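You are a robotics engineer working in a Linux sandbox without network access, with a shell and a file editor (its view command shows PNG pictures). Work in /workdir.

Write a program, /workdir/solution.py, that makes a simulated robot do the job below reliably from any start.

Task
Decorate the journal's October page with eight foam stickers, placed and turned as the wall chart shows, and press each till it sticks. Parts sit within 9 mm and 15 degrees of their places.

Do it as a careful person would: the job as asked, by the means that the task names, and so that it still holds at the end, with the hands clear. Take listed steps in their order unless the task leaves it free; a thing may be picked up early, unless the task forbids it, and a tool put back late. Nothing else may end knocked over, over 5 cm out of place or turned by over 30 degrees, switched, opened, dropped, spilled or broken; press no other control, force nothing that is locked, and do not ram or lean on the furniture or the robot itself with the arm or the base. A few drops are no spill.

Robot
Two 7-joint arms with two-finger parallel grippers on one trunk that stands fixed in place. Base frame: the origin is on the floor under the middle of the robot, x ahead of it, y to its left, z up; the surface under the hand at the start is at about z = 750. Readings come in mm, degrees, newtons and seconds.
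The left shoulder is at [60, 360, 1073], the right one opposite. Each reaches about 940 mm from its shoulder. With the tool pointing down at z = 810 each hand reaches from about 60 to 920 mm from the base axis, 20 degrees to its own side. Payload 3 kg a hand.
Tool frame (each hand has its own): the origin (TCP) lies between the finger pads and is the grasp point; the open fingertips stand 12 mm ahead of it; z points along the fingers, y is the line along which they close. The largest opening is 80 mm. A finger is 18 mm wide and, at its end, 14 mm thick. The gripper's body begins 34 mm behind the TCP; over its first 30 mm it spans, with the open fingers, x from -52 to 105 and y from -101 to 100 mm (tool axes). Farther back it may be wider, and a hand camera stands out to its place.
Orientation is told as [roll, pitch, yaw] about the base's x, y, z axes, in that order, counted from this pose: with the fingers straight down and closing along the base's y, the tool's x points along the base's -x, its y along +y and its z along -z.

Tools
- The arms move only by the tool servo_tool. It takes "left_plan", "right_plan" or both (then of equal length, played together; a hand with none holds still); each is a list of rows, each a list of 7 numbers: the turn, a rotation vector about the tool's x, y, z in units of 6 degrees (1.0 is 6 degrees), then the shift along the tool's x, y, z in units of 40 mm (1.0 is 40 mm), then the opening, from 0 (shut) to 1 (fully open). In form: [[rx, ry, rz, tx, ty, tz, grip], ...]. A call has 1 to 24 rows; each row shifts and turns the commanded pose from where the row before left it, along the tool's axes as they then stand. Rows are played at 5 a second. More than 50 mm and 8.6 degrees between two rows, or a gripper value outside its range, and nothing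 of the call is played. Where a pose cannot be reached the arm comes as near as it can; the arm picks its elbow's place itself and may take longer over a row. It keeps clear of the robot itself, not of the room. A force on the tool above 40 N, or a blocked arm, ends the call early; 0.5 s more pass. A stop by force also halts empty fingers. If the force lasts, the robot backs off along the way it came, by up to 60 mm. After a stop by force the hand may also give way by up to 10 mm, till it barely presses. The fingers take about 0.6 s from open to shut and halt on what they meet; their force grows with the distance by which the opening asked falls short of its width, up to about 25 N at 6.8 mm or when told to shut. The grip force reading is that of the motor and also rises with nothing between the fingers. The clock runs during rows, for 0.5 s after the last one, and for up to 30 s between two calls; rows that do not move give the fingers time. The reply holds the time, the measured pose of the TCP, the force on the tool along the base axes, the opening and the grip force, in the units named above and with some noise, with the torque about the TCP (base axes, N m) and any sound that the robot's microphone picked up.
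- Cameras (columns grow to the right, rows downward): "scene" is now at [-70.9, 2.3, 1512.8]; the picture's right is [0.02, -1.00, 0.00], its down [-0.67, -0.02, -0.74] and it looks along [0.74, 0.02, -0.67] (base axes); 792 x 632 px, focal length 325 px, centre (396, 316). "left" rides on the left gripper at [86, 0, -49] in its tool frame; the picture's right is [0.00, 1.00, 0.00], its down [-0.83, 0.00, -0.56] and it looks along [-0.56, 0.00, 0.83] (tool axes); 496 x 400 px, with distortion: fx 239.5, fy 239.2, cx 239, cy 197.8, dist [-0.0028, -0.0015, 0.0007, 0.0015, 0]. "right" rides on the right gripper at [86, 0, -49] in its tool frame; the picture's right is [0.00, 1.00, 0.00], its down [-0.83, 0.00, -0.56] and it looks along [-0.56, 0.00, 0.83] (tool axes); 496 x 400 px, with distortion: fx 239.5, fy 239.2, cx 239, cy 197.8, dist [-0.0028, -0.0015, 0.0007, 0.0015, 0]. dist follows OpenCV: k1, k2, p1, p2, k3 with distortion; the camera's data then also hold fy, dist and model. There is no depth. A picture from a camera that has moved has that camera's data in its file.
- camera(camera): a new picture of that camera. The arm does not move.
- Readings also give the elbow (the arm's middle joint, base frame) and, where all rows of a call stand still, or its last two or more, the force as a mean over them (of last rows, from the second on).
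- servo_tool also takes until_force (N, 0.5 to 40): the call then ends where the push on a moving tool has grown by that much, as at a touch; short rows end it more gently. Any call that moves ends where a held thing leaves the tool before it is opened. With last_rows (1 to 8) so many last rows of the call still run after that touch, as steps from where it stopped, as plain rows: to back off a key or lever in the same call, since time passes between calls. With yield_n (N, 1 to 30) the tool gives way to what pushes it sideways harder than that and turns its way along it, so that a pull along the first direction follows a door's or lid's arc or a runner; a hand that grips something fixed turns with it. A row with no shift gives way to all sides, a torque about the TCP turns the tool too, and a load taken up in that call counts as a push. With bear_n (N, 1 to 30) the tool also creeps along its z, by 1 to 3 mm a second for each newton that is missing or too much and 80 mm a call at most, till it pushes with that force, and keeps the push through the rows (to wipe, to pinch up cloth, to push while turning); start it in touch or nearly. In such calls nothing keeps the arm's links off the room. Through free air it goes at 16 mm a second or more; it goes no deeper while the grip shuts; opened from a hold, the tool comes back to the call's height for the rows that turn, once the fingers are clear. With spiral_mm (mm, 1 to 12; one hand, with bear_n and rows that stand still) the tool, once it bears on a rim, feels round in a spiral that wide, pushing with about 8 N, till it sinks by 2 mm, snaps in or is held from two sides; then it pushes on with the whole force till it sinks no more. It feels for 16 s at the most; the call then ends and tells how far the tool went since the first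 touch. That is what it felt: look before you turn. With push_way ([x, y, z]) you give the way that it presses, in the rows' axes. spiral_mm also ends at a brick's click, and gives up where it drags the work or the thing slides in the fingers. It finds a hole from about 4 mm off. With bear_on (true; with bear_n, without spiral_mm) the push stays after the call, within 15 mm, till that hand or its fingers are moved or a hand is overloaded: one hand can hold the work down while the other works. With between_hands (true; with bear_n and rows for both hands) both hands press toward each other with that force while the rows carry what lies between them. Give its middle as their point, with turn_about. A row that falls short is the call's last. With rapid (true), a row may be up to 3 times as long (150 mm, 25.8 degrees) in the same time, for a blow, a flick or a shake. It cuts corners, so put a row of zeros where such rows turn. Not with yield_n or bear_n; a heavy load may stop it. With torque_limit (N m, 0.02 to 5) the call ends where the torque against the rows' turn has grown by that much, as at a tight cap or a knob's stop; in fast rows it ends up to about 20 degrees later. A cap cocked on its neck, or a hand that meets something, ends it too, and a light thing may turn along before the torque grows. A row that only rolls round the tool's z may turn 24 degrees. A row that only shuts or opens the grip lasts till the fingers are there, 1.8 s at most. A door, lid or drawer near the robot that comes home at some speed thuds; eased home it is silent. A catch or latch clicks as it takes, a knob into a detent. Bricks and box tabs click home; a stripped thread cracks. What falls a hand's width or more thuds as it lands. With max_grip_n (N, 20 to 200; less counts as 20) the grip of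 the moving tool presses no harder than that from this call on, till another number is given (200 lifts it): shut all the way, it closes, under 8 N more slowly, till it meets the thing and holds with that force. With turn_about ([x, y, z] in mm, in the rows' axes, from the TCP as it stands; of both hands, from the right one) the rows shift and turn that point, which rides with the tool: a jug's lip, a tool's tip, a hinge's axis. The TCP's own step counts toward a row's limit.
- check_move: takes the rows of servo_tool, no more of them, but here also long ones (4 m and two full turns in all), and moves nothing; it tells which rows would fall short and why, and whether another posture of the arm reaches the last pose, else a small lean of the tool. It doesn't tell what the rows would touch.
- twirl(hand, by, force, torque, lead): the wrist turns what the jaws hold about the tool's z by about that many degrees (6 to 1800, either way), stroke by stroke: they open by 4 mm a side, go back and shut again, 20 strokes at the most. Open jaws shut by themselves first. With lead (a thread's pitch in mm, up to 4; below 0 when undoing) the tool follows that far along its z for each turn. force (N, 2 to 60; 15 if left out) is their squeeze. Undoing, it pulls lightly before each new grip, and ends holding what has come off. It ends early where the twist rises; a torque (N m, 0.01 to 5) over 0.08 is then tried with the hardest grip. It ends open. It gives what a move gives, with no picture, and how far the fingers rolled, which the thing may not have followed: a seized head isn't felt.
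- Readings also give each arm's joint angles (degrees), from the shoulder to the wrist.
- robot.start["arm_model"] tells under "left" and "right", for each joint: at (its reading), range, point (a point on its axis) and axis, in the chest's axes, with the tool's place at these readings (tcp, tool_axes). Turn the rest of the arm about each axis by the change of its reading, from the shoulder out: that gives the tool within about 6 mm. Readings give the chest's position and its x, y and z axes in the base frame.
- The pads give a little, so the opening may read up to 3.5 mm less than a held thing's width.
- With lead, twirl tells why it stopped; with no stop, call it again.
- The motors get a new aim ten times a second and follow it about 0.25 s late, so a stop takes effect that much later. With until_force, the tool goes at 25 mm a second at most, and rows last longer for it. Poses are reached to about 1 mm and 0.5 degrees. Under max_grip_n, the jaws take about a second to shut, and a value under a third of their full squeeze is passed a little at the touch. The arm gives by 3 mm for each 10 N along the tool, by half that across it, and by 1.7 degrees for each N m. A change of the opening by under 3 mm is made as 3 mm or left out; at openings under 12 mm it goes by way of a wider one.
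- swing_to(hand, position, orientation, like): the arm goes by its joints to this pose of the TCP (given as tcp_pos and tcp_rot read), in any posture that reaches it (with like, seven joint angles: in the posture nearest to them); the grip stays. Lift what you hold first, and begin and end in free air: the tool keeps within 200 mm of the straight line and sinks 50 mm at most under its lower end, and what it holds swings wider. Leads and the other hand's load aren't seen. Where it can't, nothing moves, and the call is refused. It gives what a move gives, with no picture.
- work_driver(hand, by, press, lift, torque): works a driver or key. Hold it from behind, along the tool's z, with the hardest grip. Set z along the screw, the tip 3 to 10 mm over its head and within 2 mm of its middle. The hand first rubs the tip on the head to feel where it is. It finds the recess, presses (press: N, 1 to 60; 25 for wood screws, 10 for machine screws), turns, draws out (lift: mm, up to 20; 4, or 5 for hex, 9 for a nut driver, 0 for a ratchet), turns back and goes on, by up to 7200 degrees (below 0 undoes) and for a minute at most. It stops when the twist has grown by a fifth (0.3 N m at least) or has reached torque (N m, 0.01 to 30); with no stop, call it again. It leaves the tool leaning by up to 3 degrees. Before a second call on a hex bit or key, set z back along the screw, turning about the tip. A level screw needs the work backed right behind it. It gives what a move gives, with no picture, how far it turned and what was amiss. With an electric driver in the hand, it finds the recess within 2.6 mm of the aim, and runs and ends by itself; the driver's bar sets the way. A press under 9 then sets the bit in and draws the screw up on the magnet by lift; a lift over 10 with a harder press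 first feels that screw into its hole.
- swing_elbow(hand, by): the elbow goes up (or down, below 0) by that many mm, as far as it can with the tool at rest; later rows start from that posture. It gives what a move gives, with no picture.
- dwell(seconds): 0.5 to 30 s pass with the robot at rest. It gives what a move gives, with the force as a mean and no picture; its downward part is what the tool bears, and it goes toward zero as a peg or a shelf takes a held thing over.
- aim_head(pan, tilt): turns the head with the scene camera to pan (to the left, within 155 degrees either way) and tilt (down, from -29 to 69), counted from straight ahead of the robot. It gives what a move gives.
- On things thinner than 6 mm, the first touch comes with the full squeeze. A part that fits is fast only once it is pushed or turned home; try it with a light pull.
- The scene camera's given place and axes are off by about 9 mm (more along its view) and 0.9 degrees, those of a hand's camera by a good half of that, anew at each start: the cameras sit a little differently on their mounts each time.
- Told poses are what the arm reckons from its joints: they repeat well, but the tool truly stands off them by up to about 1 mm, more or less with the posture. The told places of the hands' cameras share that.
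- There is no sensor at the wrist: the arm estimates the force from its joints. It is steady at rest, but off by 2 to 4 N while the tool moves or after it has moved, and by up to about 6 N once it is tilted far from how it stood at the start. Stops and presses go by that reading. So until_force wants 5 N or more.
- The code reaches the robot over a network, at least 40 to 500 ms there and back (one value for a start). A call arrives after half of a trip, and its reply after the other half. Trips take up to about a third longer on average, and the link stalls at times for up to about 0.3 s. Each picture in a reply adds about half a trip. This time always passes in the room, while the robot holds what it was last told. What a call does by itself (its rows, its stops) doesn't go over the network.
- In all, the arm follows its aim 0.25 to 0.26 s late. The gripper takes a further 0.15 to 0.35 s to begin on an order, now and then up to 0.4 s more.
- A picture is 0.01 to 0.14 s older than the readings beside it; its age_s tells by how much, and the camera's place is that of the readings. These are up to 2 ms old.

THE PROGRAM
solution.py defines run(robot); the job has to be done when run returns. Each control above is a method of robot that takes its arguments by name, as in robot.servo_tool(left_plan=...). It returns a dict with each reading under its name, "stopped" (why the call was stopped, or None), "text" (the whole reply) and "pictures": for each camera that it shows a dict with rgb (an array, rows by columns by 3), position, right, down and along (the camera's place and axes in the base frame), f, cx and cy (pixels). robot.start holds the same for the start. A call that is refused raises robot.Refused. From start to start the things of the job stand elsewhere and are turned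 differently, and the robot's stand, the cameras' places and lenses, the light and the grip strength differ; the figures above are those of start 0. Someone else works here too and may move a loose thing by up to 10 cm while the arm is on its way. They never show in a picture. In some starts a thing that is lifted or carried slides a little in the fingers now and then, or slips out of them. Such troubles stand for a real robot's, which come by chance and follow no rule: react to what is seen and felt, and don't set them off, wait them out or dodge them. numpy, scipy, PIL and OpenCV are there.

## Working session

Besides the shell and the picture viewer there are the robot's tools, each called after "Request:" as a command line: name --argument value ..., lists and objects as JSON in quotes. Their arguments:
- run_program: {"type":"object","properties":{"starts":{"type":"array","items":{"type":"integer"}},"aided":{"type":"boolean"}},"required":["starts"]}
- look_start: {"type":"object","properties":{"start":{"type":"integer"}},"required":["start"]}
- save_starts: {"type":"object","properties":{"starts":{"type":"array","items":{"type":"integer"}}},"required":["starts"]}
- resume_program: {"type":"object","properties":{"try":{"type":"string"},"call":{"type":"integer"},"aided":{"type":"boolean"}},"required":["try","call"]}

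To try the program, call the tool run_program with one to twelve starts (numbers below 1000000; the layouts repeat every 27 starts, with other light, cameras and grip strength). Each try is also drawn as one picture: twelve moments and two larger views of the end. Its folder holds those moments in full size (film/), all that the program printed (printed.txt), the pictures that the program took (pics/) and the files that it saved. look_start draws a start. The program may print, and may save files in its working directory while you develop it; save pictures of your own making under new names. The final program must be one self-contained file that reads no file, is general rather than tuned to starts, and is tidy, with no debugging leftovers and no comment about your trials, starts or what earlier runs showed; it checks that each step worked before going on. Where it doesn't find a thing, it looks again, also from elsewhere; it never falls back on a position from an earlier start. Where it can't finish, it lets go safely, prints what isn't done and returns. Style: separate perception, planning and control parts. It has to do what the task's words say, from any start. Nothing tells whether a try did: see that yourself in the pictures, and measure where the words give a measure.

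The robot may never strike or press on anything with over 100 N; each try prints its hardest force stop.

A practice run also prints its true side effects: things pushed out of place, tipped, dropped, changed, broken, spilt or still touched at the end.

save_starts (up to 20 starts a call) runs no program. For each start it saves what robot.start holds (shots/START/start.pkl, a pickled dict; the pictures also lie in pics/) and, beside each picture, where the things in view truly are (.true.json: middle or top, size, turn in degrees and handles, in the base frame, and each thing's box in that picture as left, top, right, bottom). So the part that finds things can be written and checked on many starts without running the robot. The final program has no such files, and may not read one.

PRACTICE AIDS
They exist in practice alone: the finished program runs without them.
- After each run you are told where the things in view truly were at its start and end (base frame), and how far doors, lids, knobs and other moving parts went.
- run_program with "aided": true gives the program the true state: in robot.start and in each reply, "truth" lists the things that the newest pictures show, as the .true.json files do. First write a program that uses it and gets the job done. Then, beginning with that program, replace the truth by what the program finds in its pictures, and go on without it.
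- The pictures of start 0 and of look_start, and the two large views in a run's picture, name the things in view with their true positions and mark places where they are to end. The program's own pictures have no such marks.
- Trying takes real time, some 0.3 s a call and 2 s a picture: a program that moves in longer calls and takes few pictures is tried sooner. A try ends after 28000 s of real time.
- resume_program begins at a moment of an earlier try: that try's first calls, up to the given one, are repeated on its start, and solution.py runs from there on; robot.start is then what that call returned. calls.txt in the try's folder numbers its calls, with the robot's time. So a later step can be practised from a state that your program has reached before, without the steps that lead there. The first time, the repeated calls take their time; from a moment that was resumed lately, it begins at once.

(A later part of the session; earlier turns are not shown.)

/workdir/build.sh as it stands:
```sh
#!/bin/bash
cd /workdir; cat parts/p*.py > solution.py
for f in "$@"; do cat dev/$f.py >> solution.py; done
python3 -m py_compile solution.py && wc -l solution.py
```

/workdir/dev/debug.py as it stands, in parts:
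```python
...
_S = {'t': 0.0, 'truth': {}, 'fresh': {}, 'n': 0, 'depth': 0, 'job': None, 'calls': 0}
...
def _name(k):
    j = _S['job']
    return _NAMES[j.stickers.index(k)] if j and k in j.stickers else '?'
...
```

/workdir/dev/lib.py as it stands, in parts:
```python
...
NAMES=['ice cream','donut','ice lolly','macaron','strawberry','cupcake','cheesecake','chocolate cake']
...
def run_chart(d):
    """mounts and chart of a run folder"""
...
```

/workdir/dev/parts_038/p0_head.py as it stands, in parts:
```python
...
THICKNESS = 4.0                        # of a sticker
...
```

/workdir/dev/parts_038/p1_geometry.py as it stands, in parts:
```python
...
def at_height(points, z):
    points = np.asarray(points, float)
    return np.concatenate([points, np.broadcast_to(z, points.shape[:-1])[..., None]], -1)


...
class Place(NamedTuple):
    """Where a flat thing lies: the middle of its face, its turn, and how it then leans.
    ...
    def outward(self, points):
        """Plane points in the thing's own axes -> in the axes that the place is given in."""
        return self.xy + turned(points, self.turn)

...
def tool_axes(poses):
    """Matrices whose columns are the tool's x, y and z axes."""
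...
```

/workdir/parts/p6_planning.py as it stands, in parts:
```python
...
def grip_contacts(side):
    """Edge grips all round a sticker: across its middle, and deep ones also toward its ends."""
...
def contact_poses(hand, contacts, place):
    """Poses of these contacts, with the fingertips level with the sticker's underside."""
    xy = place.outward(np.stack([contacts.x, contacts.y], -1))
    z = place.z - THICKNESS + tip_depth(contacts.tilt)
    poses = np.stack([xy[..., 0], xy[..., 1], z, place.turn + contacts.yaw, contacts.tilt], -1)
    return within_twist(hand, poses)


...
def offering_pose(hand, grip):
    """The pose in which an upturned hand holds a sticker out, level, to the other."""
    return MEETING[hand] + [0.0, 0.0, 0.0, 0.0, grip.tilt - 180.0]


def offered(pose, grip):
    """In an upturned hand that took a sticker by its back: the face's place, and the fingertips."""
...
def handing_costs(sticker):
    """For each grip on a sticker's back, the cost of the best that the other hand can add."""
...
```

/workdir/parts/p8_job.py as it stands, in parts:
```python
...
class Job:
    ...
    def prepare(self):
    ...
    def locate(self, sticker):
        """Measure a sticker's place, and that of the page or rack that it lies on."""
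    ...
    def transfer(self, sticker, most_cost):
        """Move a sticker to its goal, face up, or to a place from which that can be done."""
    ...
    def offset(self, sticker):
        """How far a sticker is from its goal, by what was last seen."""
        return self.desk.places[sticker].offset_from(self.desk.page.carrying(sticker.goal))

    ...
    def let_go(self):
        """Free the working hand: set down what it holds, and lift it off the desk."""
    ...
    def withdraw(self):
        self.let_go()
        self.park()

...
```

```bash
cd /workdir && cat parts/p0* parts/p1* && cat dev/e17.py dev/e18.py dev/e19.py dev/t_plan3.py
```

```text
"""Decorate the journal's October page with foam stickers, as the wall chart shows.

The chart is read with a hand camera: it gives the look, outline and place of every sticker
and the lettering by which the page is recognised. Each sticker is then found, gripped by its
edges, laid on the page and measured there. When all lie right, each is pressed with a felt force.

Lengths are in mm, angles in degrees, forces in N; places are in the base frame unless said
otherwise. The parts of this file: geometry, perception, planning, control, and the job.
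"""

from collections import Counter, defaultdict
from dataclasses import dataclass
from functools import cached_property, lru_cache
from itertools import chain, product
from typing import NamedTuple

import cv2
import numpy as np
from scipy import ndimage
from scipy.optimize import least_squares
from scipy.spatial import cKDTree
from scipy.spatial.transform import Rotation

HANDS = ("left", "right")
STICKER_COUNT = 8

# The things of the job.
TABLE_Z = 750.0
PAGE_SIZE = np.array([210.0, 140.0])   # from bottom to top, and across
PAGE_Z = TABLE_Z + 7.0                 # face of the page
RAIL_Z = TABLE_Z + 28.0                # top of the rack's rails
RAIL_WIDTH = 12.0
RACK_FLOOR_Z = TABLE_Z + 10.0
RACK_HALF_SIZE = 86.0
THICKNESS = 4.0                        # of a sticker
BORDER = 1.5                           # white rim of a sticker around what is seen of its print

# The gripper, in tool axes.
FULL_OPENING = 80.0
TIP_REACH = 12.0                       # fingertips ahead of the TCP
FINGER_HALF_WIDTH = 9.0
FINGER_THICKNESS = 14.0
CAMERA_AT = np.array([86.0, 0.0, -49.2])
CAMERA_SLANT = 34.2                    # between the camera's view and the fingers


class Failure(Exception):
    """A step could not be done; the text says why."""


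class OutOfReach(Failure):
    """An arm could not get to a pose, though it met nothing."""


class Impasse(Failure):
    """There is no use in trying the step again before something else has changed."""


# ---------------------------------------------------------------------------------------------
# Geometry
# ---------------------------------------------------------------------------------------------

def wrapped(angle):
    return (angle + 180.0) % 360.0 - 180.0


def heading(angle):
    """Level unit vectors at these angles from the x axis."""
    return np.stack([np.cos(np.radians(angle)), np.sin(np.radians(angle))], -1)


def bearing(vector):
    return np.degrees(np.arctan2(vector[..., 1], vector[..., 0]))


def turned(points, angle):
    """Plane points turned about the origin; points and angles broadcast."""
    points = np.asarray(points, float)
    cos, sin = np.cos(np.radians(angle)), np.sin(np.radians(angle))
    x, y = points[..., 0], points[..., 1]
    return np.stack([cos * x - sin * y, sin * x + cos * y], -1)


def at_height(points, z):
    points = np.asarray(points, float)
    return np.concatenate([points, np.broadcast_to(z, points.shape[:-1])[..., None]], -1)


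def unit(vectors):
    return vectors / np.maximum(np.linalg.norm(vectors, axis=-1, keepdims=True), 1e-9)


def grid(xs, ys):
    """All pairs of the two, indexed [x, y]."""
    return np.stack(np.meshgrid(xs, ys, indexing="ij"), -1)


def disc(diameter):
    return cv2.getStructuringElement(cv2.MORPH_ELLIPSE, (int(diameter) | 1,) * 2)


class Place(NamedTuple):
    """Where a flat thing lies: the middle of its face, its turn, and how it then leans.

    The thing's own x axis points to its top as the chart shows it, its y axis to its left.
    Its lean is a level rotation vector.
    """
    x: float
    y: float
    z: float
    turn: float
    lean_x: float = 0.0
    lean_y: float = 0.0

    @property
    def xy(self):
        return np.array([self.x, self.y])

    @property
    def lean(self):
        return np.hypot(self.lean_x, self.lean_y)

    @property
    def tipping(self):
        return Rotation.from_rotvec([self.lean_x, self.lean_y, 0.0], degrees=True).as_matrix()

    def on_face(self, offsets):
        """Points in space, from level offsets from the middle that lean with the thing."""
        return np.array(self[:3]) + offsets @ self.tipping[:, :2].T

    def face_height(self, points):
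        normal = self.tipping[:, 2]
        return self.z - (points - self.xy) @ normal[:2] / normal[2]

    def outward(self, points):
        """Plane points in the thing's own axes -> in the axes that the place is given in."""
        return self.xy + turned(points, self.turn)

    def inward(self, points):
        return turned(np.asarray(points) - self.xy, -self.turn)

    def carrying(self, other):
        """The place of a thing that is given relative to this one."""
        return Place(*self.outward(other.xy), self.z + other.z, self.turn + other.turn)

    def relative_to(self, frame):
        return Place(*frame.inward(self.xy), self.z - frame.z, wrapped(self.turn - frame.turn))

    def offset_from(self, other):
        """Level distance and difference in turn."""
        return np.linalg.norm(self.xy - other.xy), abs(wrapped(self.turn - other.turn))


# A hand's pose is an array [x, y, z, yaw, tilt]: the TCP, the turn about the vertical, and the
# lean about the closing axis, which so stays level. A positive tilt raises the hand's camera.

def tool_axes(poses):
    """Matrices whose columns are the tool's x, y and z axes."""
    yaw, tilt = np.radians(poses[..., 3]), np.radians(poses[..., 4])
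    cos_y, sin_y, cos_t, sin_t = np.cos(yaw), np.sin(yaw), np.cos(tilt), np.sin(tilt)
    return np.stack([np.stack([-cos_y * cos_t, -sin_y * cos_t, sin_t], -1),
                     np.stack([-sin_y, cos_y, 0 * yaw], -1),
                     np.stack([-cos_y * sin_t, -sin_y * sin_t, -cos_t], -1)], -1)


def hand_place(pose):
    """The level frame that rides with a hand: its y axis is the closing axis."""
    return Place(*pose[:4])


def raised(pose, by):
    return pose + [0.0, 0.0, by, 0.0, 0.0]


def tip_depth(tilt):
    """How far the fingers' lowest edge lies under the TCP."""
    tilt = np.radians(np.abs(tilt))
    return TIP_REACH * np.cos(tilt) + FINGER_HALF_WIDTH * np.sin(tilt)


def box_corners(low, high):
    return np.array(list(product(*zip(low, high))), float)


_VARIANTS = [(-8, 80, 36), (-14, 80, 36), (0, 80, 36), (-14, 80, 48), (-8, 80, 24), (-20, 80, 36)]
def run(robot):
    global toppling_costs, TOPPLING_TILT, STROKE_PACE, STROKE, MOST_VAIN_HUNTS, places_to_look
    job = Job(robot); job.prepare(); desk = job.desk; out = open('fin.txt', 'w')
    rng = np.random.default_rng(int(abs(robot.start['left_tcp_pos'][0]) * 10)); n = rng.integers(6)
    places_to_look = lambda middle, old=places_to_look: old(middle)[:3]
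    strokes = []; inner = Arm.let_go_moving
    def spy(self, goal, opening): strokes.append((self.pose.copy(), goal)); inner(self, goal, opening)
    Arm.let_go_moving = spy
    def truth(k): return _S['truth'].get('foam %s sticker' % _name(k)) if 0 else _S['fresh'].get('foam %s sticker' % _name(k))
    for i in rng.permutation(8)[:4]:
        k = job.stickers[i]; face, back = k.face, k.back; print(_name(k)[:5], end=': ', file=out)
        for attempt in range(4):
            pick, TOPPLING_TILT, STROKE_PACE = v = _VARIANTS[n % 6]; n += 1; STROKE = 4.9 * STROKE_PACE
            toppling_costs = lambda hand, grips, place: np.where(grips.tilt == pick, (twist_of(hand, contact_poses(hand, grips, place)) / 100.0) ** 4, np.inf)
            try:
                if not attempt: job.locate(k)
                was = k.up; strokes.clear(); dropped = False
                if k.up is face: k.face, k.back = back, face
                try:
                    for m in range(3):
                        job.transfer(k, np.inf)
                        if k in job.lost: break
                        k.face, k.back = face, back; job.locate(k)
                        if k.up is face: k.face, k.back = back, face
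                except Failure as f:
                    print('%d/%d/%d FAIL(%s)' % (*v, str(f)[:30]), end=' ', file=out, flush=True); job.let_go()
                finally: k.face, k.back = face, back
                job.locate(k); t = truth(k)
                if strokes:
                    a, b = strokes[0]; d = turned(desk.places[k].xy - a[:2], -a[3])
                    print('%d/%d/%d %s%s @%.0f,%.0f' % (*v, 'flip' if k.up is not was else 'NO', '' if t and (t['tilt'] > 90) == (k.up is back) else '?', *d), end=' | ', file=out, flush=True)
            except Failure as f:
                print('%d/%d/%d LOST' % v, _S['truth'].get('foam %s sticker' % _name(k), {}).get('tilt'), end=' | ', file=out, flush=True); job.let_go(); break
        print(file=out, flush=True)
    job.withdraw()

def run(robot):
    global places_to_look
    job = Job(robot); job.prepare(); desk = job.desk; out = open('fin.txt', 'w')
    rng = np.random.default_rng(int(abs(robot.start['left_tcp_pos'][0]) * 10))
    places_to_look = lambda middle, old=places_to_look: old(middle)[:3]
    lay, state = Job.lay, {}
    def drop(self, arm, sticker, grip, end):
        Job.lay = lay
        for _ in range(30):
            xy = desk.rack.place.outward(desk.rack.middle + rng.uniform([-80, -75], [55, 75]))
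            pose = np.r_[xy, CARRY_Z + rng.uniform(0, 25), arm.pose[3:]]
            if np.linalg.norm(xy - arm.pose[:2]) > 12 and pose_costs(arm.hand, pose[None], desk.obstacles, travel_clearances)[0] < 3: break
        else: pose = raised(arm.pose, 15)
        self.carry(arm, pose); arm.set_opening(arm.asked_opening + 25); arm.look()
        state['t'] = _S['fresh'].get('foam %s sticker' % _name(sticker))
        raise Failure('dropped on purpose')
    for i in [0] + list(1 + rng.permutation(7)[:4]):
        k = job.stickers[i]; state.clear()
        Job.lay = drop
        t0 = _S['t']
        for cost in (CLEAR_COST, np.inf):
            if k not in job.placed: job.bring_to_goal(k, cost)
        Job.lay = lay; t = state.get('t')
        print(_name(k)[:6], 't%.0f' % t0, t and (np.int32(desk.rack.place.inward(t['centre'][:2])).tolist(), round(t['centre'][2]), t['tilt']), 'OK' if k in job.placed else 'FAIL ' + job.troubles.get(k, ''), 'moves', job.moves[k], file=out, flush=True)
    job.withdraw()

def run(robot):
    global places_to_look
    job = Job(robot); job.prepare(); desk = job.desk; out = open('fin.txt', 'w')
    rng = np.random.default_rng(int(abs(robot.start['left_tcp_pos'][0]) * 10))
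    places_to_look = lambda middle, old=places_to_look: old(middle)[:3]
    lay, state = Job.lay, {}
    def drop(self, arm, sticker, grip, end):
        Job.lay = lay
        kind = state['kind'] = rng.choice(['rack', 'rack', 'edge', 'near'])
        for _ in range(60):
            if kind == 'rack': xy = desk.rack.place.outward(desk.rack.middle + rng.uniform([-95, -75], [55, 75]))
            elif kind == 'edge': xy = desk.page.outward([[rng.uniform(-105, 20), -70 + rng.uniform(-12, 8)], [-105 + rng.uniform(-12, 8), rng.uniform(-70, 60)]][rng.integers(2)])
            else: xy = rng.uniform([520, desk.rack.place.y - 50], [660, desk.page.y])
            pose = np.r_[xy, CARRY_Z + rng.uniform(0, 10), arm.pose[3:]]
            if np.linalg.norm(xy - arm.pose[:2]) > 12 and pose_costs(arm.hand, pose[None], desk.obstacles, travel_clearances)[0] < 3: break
        else: pose = raised(arm.pose, 15)
        self.carry(arm, pose); arm.set_opening(arm.asked_opening + 25); arm.look()
        state['t'] = _S['fresh'].get('foam %s sticker' % _name(sticker))
        raise Failure('dropped on purpose')
    for i in rng.permutation(8)[:6]:
        k = job.stickers[i]; state.clear()
        Job.lay = drop
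        t0 = _S['t']
        for cost in (CLEAR_COST, np.inf):
            if k not in job.placed: job.bring_to_goal(k, cost)
        Job.lay = lay; t = state.get('t')
        print(_name(k)[:6], 't%.0f' % t0, state.get('kind'), t and (np.int32((desk.rack.place if state['kind'] == 'rack' else desk.page).inward(t['centre'][:2])).tolist(), round(t['centre'][2]), t['tilt']), 'OK' if k in job.placed else 'FAIL ' + job.troubles.get(k, ''), 'moves', job.moves[k], file=out, flush=True)
    job.withdraw()
exec(open('/workdir/dev/lib.py').read())
import time, json
M,(st,lett)=run_chart('/workdir/runs/024_start1011')
P0=np.load('view/pts0.npy'); P0=P0[(P0[:,2]>773)&(P0[:,0]<760)&((P0[:,1]>20)|(P0[:,1]<-200))]
DT=[-10,0,20,0,0,-20,0,20]
def layout(s):
    T={}
    for f in glob.glob(f'shots/{s}/pics/*.true.json'):
        for t in json.load(open(f))['things']: T[t['name']]=t
    for n,ref in (('pink highlighter cap',(675,135)),('grey fineliner cap',(704,147)),('thermal printer',(642,-280)),('magenta gel pen cap',(658,103)),('black fineliner cap',(669,79))):
        if n in T: d=np.array(T[n]['centre'][:2])-ref; break
    S=[T.get('foam %s sticker'%n) for n in NAMES]
    return d,S
REL=np.array([(68,0),(-60,56),(0,56),(68,56),(-60,0),(-60,-56),(0,0),(0,-56.)])
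def make(s):
    d,S=layout(s); j=[i for i,t in enumerate(S) if t]
    if not j: return None
    j=j[0]; yaw=S[j]['yaw']+90; c=np.array(S[j]['centre'][:2])-turned(REL[j],yaw)
    rack=at_height(c+turned(grid(np.arange(-75,85,1.5),np.arange(-80,80,1.5)).reshape(-1,2),yaw),783.)
    D=Desk(Obstacles(np.r_[P0+np.r_[d,0],rack]),Place(605+d[0],230+d[1],757.,0))
    D.places={k:Place(*(c+turned(r-(turned(k.outline,dt).min(0)+turned(k.outline,dt).max(0))/2,yaw)),782.,yaw+dt) for k,r,dt in zip(st,REL,DT)}; D.rack=Rack(D.places)
    J=Job.__new__(Job); J.desk=D; J.stickers=st; J.lettering=lett; J.working=None; J.penalties=defaultdict(float); J.moves=Counter()
    return J,d,c,yaw
if __name__=='__main__':
  for s in map(int,sys.argv[1:]) if len(sys.argv)>1 else range(27):
    m=make(s)
    if not m: print(s,'no truth'); continue
    J,d,c,yaw=m; D=J.desk; txt='%2d dy%4.0f rack %.0f,%.0f '%(s,d[1],*c); t0=time.time()
    for k,n in zip(st,NAMES):
        txt+='| '+n[:2]+n[4]+' '
        for i in range(4):
            try: ch,rest=J.plan_move(k,np.inf)
            except Failure as e: txt+='FAIL '; break
            J.working=ch.hand; g=ch.contact
            txt+='%s%.0f/%.0f/%.0f%s:%.0f '%(ch.hand[0].upper(),g.yaw%180,g.tilt,g.depth,'@%.0f'%a if abs(a:=heading(g.yaw%180)@[g.x,g.y])>7 else '',ch.cost)
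            D.places[k]=rest or D.page.carrying(k.goal)
            if not rest: break
    print(txt,flush=True)
```

```bash
cd /workdir && cat parts/p3* && sed -n 1,200p parts/p4* | grep -n "class Side" -A60 | head -120; grep -n "back" parts/p4* parts/p5*
```

```text
# ---------------------------------------------------------------------------------------------
# Perception: finding known flat pictures
# ---------------------------------------------------------------------------------------------

FINE = 2    # pixels per mm of the patterns cut from the chart
IN_PLANE = ("x", "y", "turn")
ASKEW = (*IN_PLANE, "lean_x", "lean_y")
UNSQUASHED = np.zeros(2)


class Sighting(NamedTuple):
    place: Place
    score: float    # correlation with the pattern; 1 is a perfect match


def standardised(values):
    values = values - values.mean(0)
    return values.ravel() / max(np.linalg.norm(values), 1e-9)


class Pattern:
    """A flat picture of known size, cut from the chart, that can be looked for in views."""

    def __init__(self, layer, sheet, mask, middle, least_score):
        """layer: name of the views' layer that sheet is from; middle: in pixels of sheet."""
        self.layer, self.least_score = layer, least_score
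        self.sure_score = least_score + 0.1     # for a match where nothing was expected
        self.sheet, self.mask, self.middle = np.atleast_3d(sheet), mask.astype(np.float32), middle
        self.points = (np.argwhere(mask) - middle) / FINE
        self.values = self.sheet[mask]
        self.radius = int(np.linalg.norm(self.points, axis=1).max()) + 2

    def stencil(self, turn):
        """The pattern so turned, at one pixel per mm: its mask and its standardised values."""
        span = np.arange(-self.radius, self.radius + 1)
        source = (self.middle + FINE * turned(grid(span, span), -turn))[..., ::-1]
        source = source.astype(np.float32)
        mask = cv2.remap(self.mask, source, None, cv2.INTER_LINEAR) > 0.5
        soft = cv2.GaussianBlur(self.sheet, (0, 0), FINE)
        values = np.atleast_3d(cv2.remap(soft, source, None, cv2.INTER_LINEAR))
        values[mask] = standardised(values[mask]).reshape(-1, values.shape[2])
        return mask.astype(np.float32), values * mask[..., None]

    def search(self, view, around, reach, turn_range=180.0, squash=UNSQUASHED, leniency=0.0):
        """The best sighting within reach of a place and in its plane, or None."""
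        span = np.arange(-int(reach) - self.radius, int(reach) + self.radius + 1)
        points = around.on_face(grid(span, span))
        seen = view.sample(view.free, points) > 0.99
        if seen.sum() < 0.5 * len(self.points) / FINE ** 2:
            return None
        plan = np.atleast_3d(view.sample(getattr(view, self.layer), points))
        plan = (plan - np.median(plan[seen], 0)) * seen[..., None]
        plan = np.atleast_3d(cv2.GaussianBlur(plan, (0, 0), 0.8))
        channels, power = cv2.split(plan), np.sum(plan ** 2, 2)
        floor = 0.1 * self.values.var(0).sum()
        step = min(12.0, 200.0 / self.radius)
        peaks = []
        for turn in around.turn + step * np.arange(-(turn_range // step), turn_range // step + 1):
            mask, values = self.stencil(turn)
            area = mask.sum()
            sums = sum(cv2.matchTemplate(channel, mask, cv2.TM_CCORR) ** 2 for channel in channels)
            spread = cv2.matchTemplate(power, mask, cv2.TM_CCORR) - sums / area
            score = (cv2.matchTemplate(plan, values, cv2.TM_CCORR)
                     / np.sqrt(np.maximum(spread, floor * area)))
            best = np.unravel_index(np.argmax(score), score.shape)
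            middle = around.on_face(np.subtract(best, int(reach)))
            peaks.append((score[best], Place(*middle, turn, around.lean_x, around.lean_y)))
        peaks.sort(key=lambda peak: -peak[0])
        free = ASKEW if around.lean else IN_PLANE
        fits = [self.refine([view], place, free, squash) for _, place in peaks[:3]]
        best = max(fits, key=lambda fit: fit.score)
        in_range = best.place.offset_from(around)[1] <= turn_range + step
        return best if in_range and best.score >= self.least_score - leniency else None

    def likely_places(self, view, planes, reach):
        """The best level and the best leaning matches near some planes, the likeliest first."""
        found = filter(None, (self.search(view, plane, reach, leniency=0.1) for plane in planes))
        found = [seen if seen.score > self.least_score else self.refine([view], seen.place, ASKEW)
                 for seen in found]
        found = sorted((seen for seen in found if seen.score > self.least_score),
                       key=lambda seen: -seen.score + 0.05 * bool(seen.place.lean))
        level = [seen for seen in found if not seen.place.lean]
        return [seen.place for seen in found if seen in found[:2] + level[:1]]

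    def place_in_space(self, views, rough, levels):
        """The place near a rough one that all views agree upon, or None.

        It is a level place at one of some heights, unless another one fits clearly better.
        """
        def best_fit(starts, free):
            return max((self.refine(views, place, free) for place in starts),
                       key=lambda seen: seen.score)

        found = [self.search(view, rough, 30, 30, leniency=0.1) for view in views]
        if not all(found):
            return None
        pixels = [[view.pixels(np.array(seen.place[:3]))] for view, seen in zip(views, found)]
        middle, turn = triangulate(views, pixels)[0], found[0].place.turn
        leans = [found[0].place[4:], *(25.0 * heading(np.arange(0.0, 360.0, 90.0)))]
        free = best_fit((Place(*middle, turn, *lean) for lean in leans), Place._fields)
        level = best_fit((Place(*views[0].on_level(pixels[0], z)[0], z, turn) for z in levels),
                         IN_PLANE)
        leaning = 1.0 - free.score < 0.7 * (1.0 - level.score) - 0.01
        for place, score in [free] if leaning else [level, free]:
            if TABLE_Z < place.z < RAIL_Z + 40 and score > self.sure_score:
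                return place
        return None

    def spread_out(self, place, squash):
        """The pattern's points at a place, narrowed along a vector by the share that it is long."""
        points = turned(self.points[::2], place.turn)
        return place.on_face(points - np.outer(points @ unit(squash), squash))[None]

    def refine(self, views, place, free, squash=UNSQUASHED):
        """Fit some fields of the place so that the pattern agrees best with all the views."""
        shown = [view.sample(view.free, self.spread_out(place, squash))[0] > 0.99 for view in views]
        if min(part.mean() for part in shown) < 0.6:
            return Sighting(place, 0.0)
        wanted = np.concatenate([standardised(self.values[::2][part]) for part in shown])

        def observed(guess):
            return np.concatenate([standardised(view.sample(
                getattr(view, self.layer), self.spread_out(Place(*guess), squash))[0][part])
                for view, part in zip(views, shown)])

        steps = np.diag([0.4, 0.4, 0.4, 30.0 / self.radius, 2.0, 2.0])[np.isin(Place._fields, free)]
        guess = np.array(place, float)
        for _ in range(20):
            slopes = np.stack([observed(guess + s) - observed(guess - s) for s in steps], 1) / 2
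            change = np.linalg.lstsq(slopes, wanted - observed(guess), rcond=None)[0]
            guess += np.clip(change, -3, 3) @ steps
            if np.abs(change).max() < 0.03:
                break
        guess[3] = wrapped(guess[3])
        return Sighting(Place(*guess), float(observed(guess) @ wanted) / len(views))
11:class Side:
12-    """A sticker as it shows from one side."""
13-    pattern: Pattern
14-    outline: np.ndarray     # closely spaced points of its convex outline, in its own axes
15-
16-
17-@dataclass(eq=False)
18-class Sticker:
19-    name: str
20-    goal: Place             # relative to the page
21-    face: Side
22-    back: Side
23-    up: Side                # the side that it was last seen from
24-
25-    @property
26-    def pattern(self):
27-        return self.up.pattern
28-
29-    @property
30-    def outline(self):
31-        return self.up.outline
32-
33-    def lowest_at(self, place):
34-        """Height of the lowest point of its underside."""
35-        return place.on_face(turned(self.outline, place.turn))[:, 2].min() - THICKNESS
36-
37-
38-def sharpened_corners(corners, ink):
39-    """Corners of a four-sided frame, from lines fitted along the middle of its strokes."""
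40-    lines, offsets = [], np.arange(-5, 5.01, 0.25)
41-    for start, end in zip(corners, np.roll(corners, -1, 0)):
42-        normal = turned(unit(end - start), 90)
43-        along = start + np.linspace(0.08, 0.92, 40)[:, None] * (end - start)
44-        across = (along[:, None] + offsets[:, None] * normal).astype(np.float32)
45-        depth = cv2.remap(ink, across, None, cv2.INTER_LINEAR)
46-        weight = np.maximum(depth - 0.5 * depth.max(1, keepdims=True), 1e-9)
47-        stroke = along + np.outer(weight @ offsets / weight.sum(1), normal)
48-        dx, dy, x, y = cv2.fitLine(np.float32(stroke), cv2.DIST_HUBER, 0.3, 0.01, 0.01).ravel()
49-        lines.append(np.cross([x, y, 1], [x + dx, y + dy, 1]))
50-    crossings = np.cross(np.roll(lines, 1, 0), lines)
51-    return crossings[:, :2] / crossings[:, 2:]
52-
53-
54-def find_chart_frame(view):
55-    """Pixels of the corners of the page-shaped frame on the wall ahead, or None.
56-
57-    Their order: bottom right, top right, top left, bottom left.
58-    """
59-    for level in (0.2, 0.14, 0.1, 0.07, 0.05):
60-        blank = (view.ink < level).astype(np.uint8)
61-        for contour in cv2.findContours(blank, cv2.RETR_LIST, cv2.CHAIN_APPROX_SIMPLE)[0]:
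62-            hull = cv2.convexHull(contour)
63-            if not max(2500, 0.85 * cv2.contourArea(hull)) < cv2.contourArea(contour) < 1e5:
64-                continue
65-            corners = cv2.approxPolyDP(hull, 0.03 * cv2.arcLength(hull, True), True)[:, 0]
66-            if len(corners) != 4:
67-                continue
68-            corners = sharpened_corners(corners.astype(float), view.ink)
69-            rays = view.rays(corners)
70-            on_wall = rays[:, [2, 1]] / rays[:, :1]
71-            order = np.argsort(bearing(on_wall - on_wall.mean(0)))
parts/p4_chart.py:22:    back: Side
parts/p4_chart.py:151:def blank_back(shape, face):
parts/p4_chart.py:152:    """The back of the same sticker: only its mirrored shape shows, paler than its surroundings."""
parts/p4_chart.py:188:            goal, face, blank_back(shape, face), up=face))
```

```bash
cd /workdir && sed -n 148,192p parts/p4*; cat dev/lib.py; ./build.sh
cat > dev/t_hand.py <<'EOF'
exec(open('/workdir/dev/lib.py').read())
import time
M,(st,lett)=run_chart('/workdir/runs/024_start1011')
for k,n in zip(st,NAMES):
    t0=time.process_time(); g=grip_contacts(k.back); gf=grip_contacts(k.face); t1=time.process_time(); h=handing_costs(k); t2=time.process_time()
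    tot=g.cost+h; o=np.argsort(tot)[:400]
    best={}
    for i in o:
        best.setdefault((int(g.yaw[i]%180//18)*18),(g[i],h[i]))
    print(n,'%.1f %.1f s'%(t1-t0,t2-t1),len(g),np.isfinite(h).sum(),' '.join('%.0f/%.0f:%.1f+%.1f'%(v[0].yaw,v[0].tilt,v[0].cost,v[1]) for v in list(best.values())[:6]))
    # check the mirror maths in space
    for i in o[[0,50,200]]:
        grip=g[i]; lying=Place(600,100,761,37.0)
        pose=contact_poses('left',grip,lying); A=tool_axes(pose)
        pts=at_height(lying.outward(k.back.outline),lying.z-THICKNESS)   # the face, underneath
        local=(pts-pose[:3])@A
        off=offering_pose('left',grip); B=tool_axes(off); world=off[:3]+local@B.T
        place,tips=offered(off,grip)
        mine=at_height(place.outward(k.face.outline),place.z)
        print('   ',round(cKDTree(world).query(mine)[0].max(),2),end='')
    print()
EOF
python3 dev/t_hand.py
```

```text
                convex_outline(np.r_[body, stems], 0.05))


def blank_back(shape, face):
    """The back of the same sticker: only its mirrored shape shows, paler than its surroundings."""
    mirrored = shape[:, ::-1]
    middle = np.argwhere(mirrored).mean(0)
    foam = cv2.dilate(np.uint8(mirrored), disc(2 * BORDER * FINE))
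    foam = np.float32(cv2.GaussianBlur(np.float32(foam), (0, 0), 0.7 * FINE) > 0.5)
    sheet = edge_sides(foam, 0.8 * FINE, 2.0 * FINE, 0.1)
    mask = cv2.dilate(foam, disc(4 * FINE)) > 0
    return Side(Pattern("relief", sheet, mask, middle, least_score=0.51),
                face.outline[::-1] * [1, -1])


def read_chart(view, corners):
    """The stickers, in reading order, and the page's lettering; None if they don't show well."""
    colour, ink = flattened(view.colour, corners), flattened(view.ink, corners)
    page_middle = (np.array(ink.shape) - 1) / 2
    printed = printed_area(colour, ink)
    joined = cv2.morphologyEx(printed.astype(np.uint8), cv2.MORPH_CLOSE, disc(2.5 * FINE))
    shapes, count = ndimage.label(joined, np.ones((3, 3)))
    lettering, found = np.zeros(ink.shape, np.uint8), []
    for shape in (shapes == label for label in range(1, count + 1)):
        if ndimage.distance_transform_edt(shape).max() > 5 * FINE:
            found.append(ndimage.binary_fill_holes(shape))
        elif shape.sum() > 15 * FINE ** 2:
            lettering |= shape
    if len(found) != STICKER_COUNT or not lettering.any():
        return None
    stickers = []
    strokes = faint_strokes(flattened(view.logs.mean(2), corners), printed) & (lettering == 0)
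    for shape in found:
        near = cv2.dilate(shape.astype(np.uint8), disc(8 * FINE)) > 0
        shape |= printed & near & (lettering == 0)
        face = printed_face(colour, shape, strokes)
        goal = Place(*(face.pattern.middle - page_middle) / FINE, THICKNESS, 0.0)
        down, across = PAGE_SIZE / 2 - goal.xy
        stickers.append(Sticker(
            f"the sticker for {across:.0f} mm from the page's left and {down:.0f} mm from its top",
            goal, face, blank_back(shape, face), up=face))
    stickers.sort(key=lambda sticker: -sticker.goal.x - 0.3 * sticker.goal.y)
    beside_stickers = cv2.dilate(np.uint8(np.any(found, 0)), disc(8 * FINE)) > 0
    mask = (cv2.dilate(lettering, disc(7 * FINE)) > 0) & ~beside_stickers
    return stickers, Pattern("ink", ink, mask, page_middle, least_score=0.6)
import glob, pickle, sys
exec(''.join(open(f).read() for f in sorted(glob.glob('/workdir/parts/p*.py'))))
STARTS=(0,2,3,6,8,9,10,14,19,21,24,28)
NAMES=['ice cream','donut','ice lolly','macaron','strawberry','cupcake','cheesecake','chocolate cake']
def oldview(f,hand,mount=np.zeros(4)):
    p=pickle.load(open(f,'rb')); L=p['last']
    R=Rotation.from_euler('xyz',L[hand+'_tcp_rot'],degrees=True).as_matrix()@np.diag([-1.,1,-1])
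    v=View(p,L[hand+'_grip_width'],mount); v.truth={t['name']:t for t in p['truth'] or []}
    return v
def chart_of(s):
    for t in (s,s+4,0):
        if t not in STARTS: continue
        v=oldview(f'/workdir/runs/010_start{t}/chartC.pkl','left'); c=find_chart_frame(v)
        if c is not None: return v,c,read_chart(v,c)
np.set_printoptions(linewidth=200,suppress=True,precision=2)
def newview(f,mount=np.zeros(4)):
    p,tcp,axes,op,truth,pose=pickle.load(open(f,'rb'))
    v=View(p,op,mount); v.truth={t['name']:t for t in truth or []}; v.pose=pose; return v
import json
def picview(f,opening=80.,mount=np.zeros(4)):
    p=json.load(open(f[:-4]+'.json')); p['rgb']=cv2.imread(f)[...,::-1]
    C=np.array([p['right'],p['down'],p['along']]); s,c=np.sin(np.radians(34.2)),np.cos(np.radians(34.2))
    axes=C.T@np.array([[0,1,0],[-c,0,-s],[-s,0,c]])
    v=View(p,opening,mount)
    v.pose=np.r_[v.tcp,bearing(axes[:2,1])-90,np.degrees(np.arcsin(axes[2,0]))]; return v
def run_chart(d):
    """mounts and chart of a run folder"""
    M={}; chart=None
    for h in HANDS:
        for f in [f for f in sorted(glob.glob(f'{d}/pics/*_{h}.png')) if '/000_' not in f][:8]:
            v=picview(f)
            if v.pose[4]>-40: break
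            if h not in M:
                mk={s:pad_marks(v,s) for s in (-1,1)}; m=measure_mount(v,mk) if all(mk.values()) else None
                if m is not None: M[h]=m
            if h=='left' and v.tcp[0]>800 and chart is None:
                c=find_chart_frame(v); chart=read_chart(v,c) if c is not None else None
        M.setdefault(h,np.zeros(4))
    return M,chart
def run_pics(d):
    import os
    return sorted((f for f in glob.glob(d+'/pics/*.png') if '/000_' not in f),key=lambda f:int(os.path.basename(f).split('_')[0]))
def run_mounts(d):
    import re
    return {m.group(1):np.array(m.group(2).split(),float) for m in (re.search(r'calibrate (\w+) -> None \[([^\]]*)\]',l) for l in open(d+'/log.txt')) if m}
def run_points(d):
    M=run_mounts(d); P=[]
    for h in HANDS:
        V=[v for v in (picview(f,80,M[h]) for f in run_pics(d)[:30] if f.endswith(h+'.png')) if abs(v.pose[4]-10)<1.5 and v.pose[2]>1000 and abs(v.pose[3])<2][:5]
        P.append(stereo_points(V))
    return np.concatenate(P)
def run_looks(d):
    """call -> (file, hand, opening, truth), for the looks after the chart"""
    T=[json.loads(l) for l in open(d+'/truth.txt')]; P=run_pics(d)
    cams=[f for f in P if not f.endswith('_scene.png')]
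    return {t[0]:(f,*t[1:]) for t,f in zip(T[::-1][:-5],cams[::-1])}
def look_view(L,c,M):
    f,hand,op,truth=L[c]; assert f.endswith(hand+'.png'); v=picview(f,op,M[hand]); v.truth=truth; v.file=f; return v
def run_stickers(d):
    """chart from the four averaged frames"""
    M=run_mounts(d); fs=[f for f in run_pics(d)[:16] if f.endswith('left.png')]; V=[picview(f,80,M['left']) for f in fs]
    for i in range(len(V)-3):
        if np.linalg.norm(V[i].tcp-V[i+3].tcp)<1:
            v=View({**V[i].picture,'rgb':np.mean([w.rgb for w in V[i:i+4]],0)},80,M['left']); c=find_chart_frame(v)
            if c is not None and (r:=read_chart(v,c)): return r
def timed_pics(d):
    cam=[float(l.split()[1]) for l in open(d+'/calls.txt') if l.split()[-1]=='camera']
    return list(zip(cam,run_pics(d)))
def grouped_views(d,M,t0=0,t1=1e9,last=None):
    """looks between two times, frames from one pose averaged"""
    out=[]
    P=[(t,f) for t,f in timed_pics(d) if t0<=t<=t1]
    for t,f in (P[-last:] if last else P):
        hand='left' if f.endswith('left.png') else 'right'; v=picview(f,80.,M[hand])
        if out and np.linalg.norm(out[-1].tcp-v.tcp)<.7 and t-out[-1].t<1.2:
            v=View({**v.picture,'rgb':(v.rgb+out.pop().rgb)/2},80.,M[hand])
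        v.t,v.file,v.mount=t,f,M[hand]; out.append(v)
    return out
2286 solution.py
ice cream 1.7 0.5 s 4202 540 264/0:0.3+-0.7 192/0:0.6+-0.9 300/0:0.4+-0.3 18/0:1.9+-0.9 270/0:1.9+-0.7 306/0:1.5+0.4
    0.0    0.0    0.0
donut 1.7 0.5 s 3782 540 66/0:0.3+-0.0 156/0:1.2+-0.9 162/0:1.2+-0.1 48/0:1.2+0.5 312/14:1.7+0.1 294/0:1.8+1.1
    0.0    0.0    0.0
ice lolly 1.6 0.4 s 2926 540 18/0:0.9+0.1 12/0:0.4+0.9 108/0:1.7+-0.3 126/8:0.5+1.1 102/0:1.3+0.2 240/14:1.2+0.9
    0.0    0.0    0.0
macaron 1.6 0.4 s 2462 540 270/0:0.3+-1.5 0/0:-0.2+-1.0 108/0:1.0+-1.4 264/0:1.3+-1.5 174/25:3.5+-1.0 246/8:9.3+-0.7
    0.0    0.0    0.0
strawberry 1.6 0.4 s 2860 540 0/0:1.2+1.2 90/0:1.4+1.0 18/8:1.0+2.5 354/8:1.9+2.8 108/0:4.1+0.9 84/0:3.3+2.4
    0.0    0.0    0.0
cupcake 1.7 0.4 s 2916 540 348/20:1.9+1.1 252/20:1.8+4.2 246/20:1.8+4.4 216/14:3.1+4.8 90/14:6.7+2.8 108/14:2.6+7.6
    0.0    0.0    0.0
cheesecake 1.5 0.4 s 2598 540 228/14:1.4+1.7 138/0:1.9+2.9 54/0:0.8+4.1 144/0:4.0+1.6 210/20:13.3+3.6 300/0:6.3+14.4
    0.0    0.0    0.0
chocolate cake 1.4 0.4 s 2602 540 96/14:1.4+2.8 132/14:1.5+3.3 204/14:2.9+2.0 216/14:2.0+4.9 114/20:2.9+4.7 84/20:4.3+4.0
    0.0    0.0    0.0
```

```bash
cd /workdir && cat > dev/e23.py <<'EOF'

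def run(robot):
    global places_to_look
    job = Job(robot); job.prepare(); desk = job.desk; out = open('fin.txt', 'w')
    rng = np.random.default_rng(int(abs(robot.start['left_tcp_pos'][0]) * 10))
    places_to_look = lambda middle, old=places_to_look: old(middle)[:3]
    def truth(k): return _S['fresh'].get('foam %s sticker' % _name(k))
    for i in rng.permutation(8)[:4]:
        k = job.stickers[i]; face, back = k.face, k.back; print(_name(k)[:5], end=': ', file=out)
        for attempt in range(3):
            try:
                if not attempt: job.locate(k)
                was = k.up; t0 = _S['t']
                try:
                    for m in range(3):
                        if k.up is face: k.face, k.back = back, face
                        handing_costs.cache_clear()
                        job.transfer(k, np.inf)
                        k.face, k.back = face, back
                        if k.up is not was: break
                        job.locate(k)
                except Failure as f:
                    print('FAIL(%s)' % str(f)[:40], end=' ', file=out, flush=True); job.let_go()
                finally: k.face, k.back = face, back
                job.locate(k); t = truth(k)
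                print('t%.0f %s%s off %.1f %.0f' % (t0, 'flip' if k.up is not was else 'NO', '' if t and (t['tilt'] > 90) == (k.up is back) else '?', *job.offset(k)), end=' | ', file=out, flush=True)
            except Failure as f:
                print('LOST', _S['truth'].get('foam %s sticker' % _name(k), {}).get('tilt'), end=' | ', file=out, flush=True); job.let_go(); break
        print(file=out, flush=True)
    job.withdraw()
EOF
./build.sh debug e23
```

```text
2423 solution.py
```

Request:
run_program --starts '[2012,2013]' --aided true

```text
start 2012: the program ran to its end; ended at 1290 s after 589 calls; force stops 0; side effects: none; picture: runs/042_start2012/film.png
truly, at the start (base frame, mm): foam ice cream sticker middle [851.0, 14.0, 780.0], turned -89.0 degrees; foam donut sticker middle [721.0, 67.0, 780.0], turned -89.0 degrees; foam ice lolly sticker middle [781.0, 68.0, 780.0], turned -89.0 degrees; foam macaron sticker middle [849.0, 69.0, 780.0], turned -89.0 degrees; foam cupcake sticker middle [724.0, -45.0, 780.0], turned -89.0 degrees; foam cheesecake sticker middle [783.0, 12.0, 780.0], turned -89.0 degrees; foam chocolate cake sticker middle [784.0, -44.0, 780.0], turned -89.0 degrees; foam strawberry sticker middle [723.0, 11.0, 780.0], turned -89.0 degrees; magenta gel pen cap middle [658.0, 203.0, 885.0], turned 67.0 degrees; black fineliner cap middle [669.0, 179.0, 879.0], turned 64.0 degrees; pink highlighter cap middle [675.0, 235.0, 866.0], turned 77.0 degrees; thermal printer design dial middle [629.0, -152.0, 807.0], turned to -0.0 degrees (shut -45.0, open 45.0); thermal printer power switch middle [625.0, -199.0, 805.0], slid to 0.0 (shut 0.0, open 10.0); blue fineliner cap middle [693.0, 168.0, 879.0],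 turned 82.0 degrees; print key middle [627.0, -180.0, 802.0], slid to -0.0 (shut 0.0, open 2.0); grey fineliner cap middle [704.0, 247.0, 879.0], turned 170.0 degrees
truly, at the end (base frame, mm): foam ice cream sticker middle [851.0, 9.0, 780.0], turned -92.0 degrees; foam donut sticker middle [460.0, 1.0, 756.0], turned 110.0 degrees; foam macaron sticker middle [853.0, 65.0, 780.0], turned -92.0 degrees; foam cupcake sticker middle [456.0, -1.0, 760.0], turned 135.0 degrees; foam cheesecake sticker middle [460.0, -3.0, 764.0], turned 2.0 degrees; foam chocolate cake sticker middle [781.0, -45.0, 780.0], turned -92.0 degrees; foam strawberry sticker middle [723.0, 13.0, 780.0], turned -92.0 degrees; macaron sticker middle [563.0, 579.0, 761.0], turned -91.0 degrees; cheesecake sticker middle [557.0, 618.0, 762.0], turned -94.0 degrees; ice cream sticker middle [617.0, 586.0, 758.0], turned -94.0 degrees; sticker book cover middle [570.0, 595.0, 757.0], turned to -0.0 degrees (shut 0.0, open 175.0); tracker page fold middle [606.0, 522.0, 758.0], turned to 0.9 degrees (shut 0.0, open 60.0); sticker book middle [570.0, 595.0, 753.0], turned -94.0 degrees; sticker pack middle [633.0, 609.0, 757.0], turned -94.0 degrees; donut sticker middle [606.0, 641.0, 759.0], turned -94.0 degrees; cupcake sticker middle [558.0, 648.0, 762.0], turned -94.0 degrees
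truly, parts that move: thermal printer design dial turns from -45 (shut) to 45 (open) degrees: -0 at the start, -0 to -0 on the way, -0 at the end; thermal printer power switch slides from 0 (shut) to 10 (open) mm: 0 at the start, 0 to 0 on the way, 0 at the end; print key slides from 0 (shut) to 2 (open) mm: -0 at the start, -0 to -0 on the way, -0 at the end; sticker sheet fold turns from 0 (shut) to 70 (open) degrees: 0 at the start, 0 to 0 on the way, 0 at the end; sticker pack end flap turns from 0 (shut) to 178 (open) degrees: -0 at the start, -0 to -0 on the way, -0 at the end; sticker book cover turns from 0 (shut) to 175 (open) degrees: -0 at the start, -0 to -0 on the way, -0 at the end; tracker page fold turns from 0 (shut) to 60 (open) degrees: 0.9 at the start, 0 to 0.9 on the way, 0.9 at the end; thermal printer lid turns from 0 (shut) to 105 (open) degrees: -0 at the start, -0 to -0 on the way, -0 at the end

start 2013: the program ran to its end; ended at 1716 s after 699 calls; force stops 0; side effects: none; picture: runs/042_start2013/film.png
truly, at the start (base frame, mm): foam ice cream sticker middle [854.0, -70.0, 780.0], turned -84.0 degrees; foam donut sticker middle [720.0, -28.0, 780.0], turned -84.0 degrees; foam ice lolly sticker middle [780.0, -21.0, 780.0], turned -84.0 degrees; foam macaron sticker middle [847.0, -14.0, 780.0], turned -84.0 degrees; foam cupcake sticker middle [732.0, -139.0, 780.0], turned -84.0 degrees; foam cheesecake sticker middle [786.0, -77.0, 780.0], turned -84.0 degrees; foam chocolate cake sticker middle [791.0, -133.0, 780.0], turned -84.0 degrees; foam strawberry sticker middle [726.0, -83.0, 780.0], turned -84.0 degrees; magenta gel pen cap middle [658.0, 103.0, 885.0], turned 67.0 degrees; pink highlighter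 cap middle [675.0, 135.0, 866.0], turned 77.0 degrees; black fineliner cap middle [669.0, 79.0, 879.0], turned 64.0 degrees; grey fineliner cap middle [704.0, 147.0, 879.0], turned 170.0 degrees; blue fineliner cap middle [693.0, 68.0, 879.0], turned 82.0 degrees; mint highlighter cap middle [728.0, 125.0, 866.0], turned 119.0 degrees; lilac highlighter cap middle [724.0, 85.0, 866.0], turned 78.0 degrees; magenta gel pen middle [668.0, 104.0, 827.0], turned 67.0 degrees
truly, at the end (base frame, mm): foam ice cream sticker middle [451.0, 3.0, 752.0], turned -114.0 degrees; foam donut sticker middle [721.0, -28.0, 780.0], turned -84.0 degrees; foam ice lolly sticker middle [552.0, 199.0, 759.0], turned 61.0 degrees; foam macaron sticker middle [614.0, 182.0, 759.0], turned 95.0 degrees; foam cupcake sticker middle [529.0, 280.0, 759.0], turned 74.0 degrees; foam cheesecake sticker middle [787.0, -77.0, 780.0], turned -84.0 degrees; foam chocolate cake sticker middle [792.0, -133.0, 780.0], turned -84.0 degrees; cupcake sticker middle [558.0, 548.0, 762.0], turned -94.0 degrees; donut sticker middle [606.0, 541.0, 759.0], turned -94.0 degrees; washi tape roll middle [535.0, 618.0, 757.0], turned -20.0 degrees; sticker pack middle [633.0, 509.0, 757.0], turned -94.0 degrees; sticker book cover middle [570.0, 495.0, 757.0], turned to -0.0 degrees (shut 0.0, open 175.0); macaron sticker middle [563.0, 479.0, 761.0], turned -91.0 degrees; ice cream sticker middle [617.0, 486.0, 758.0], turned -94.0 degrees; sticker book middle [570.0, 495.0, 753.0], turned -93.0 degrees; gold tassel middle [503.0, 495.0, 751.0], turned -70.0 degrees
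truly, parts that move: sticker sheet fold turns from 0 (shut) to 70 (open) degrees: 0 at the start, 0 to 0 on the way, 0 at the end; sticker pack end flap turns from 0 (shut) to 178 (open) degrees: -0 at the start, -0 to -0 on the way, -0 at the end; sticker sheet fold turns from 0 (shut) to 70 (open) degrees: -0 at the start, -0 to -0 on the way, -0 at the end; thermal printer power switch slides from 0 (shut) to 10 (open) mm: 0 at the start, 0 to 0 on the way, 0 at the end; sticker sheet fold turns from 0 (shut) to 70 (open) degrees: 0 at the start, 0 to 0 on the way, -0 at the end; thermal printer design dial turns from -45 (shut) to 45 (open) degrees: -0 at the start, -0 to -0 on the way, -0 at the end; october page turns from 0 (shut) to 178 (open) degrees: -0 at the start, -0 to -0 on the way, -0 at the end; blank page turns from 0 (shut) to 178 (open) degrees: -0 at the start, -0 to -0 on the way, -0 at the end
```

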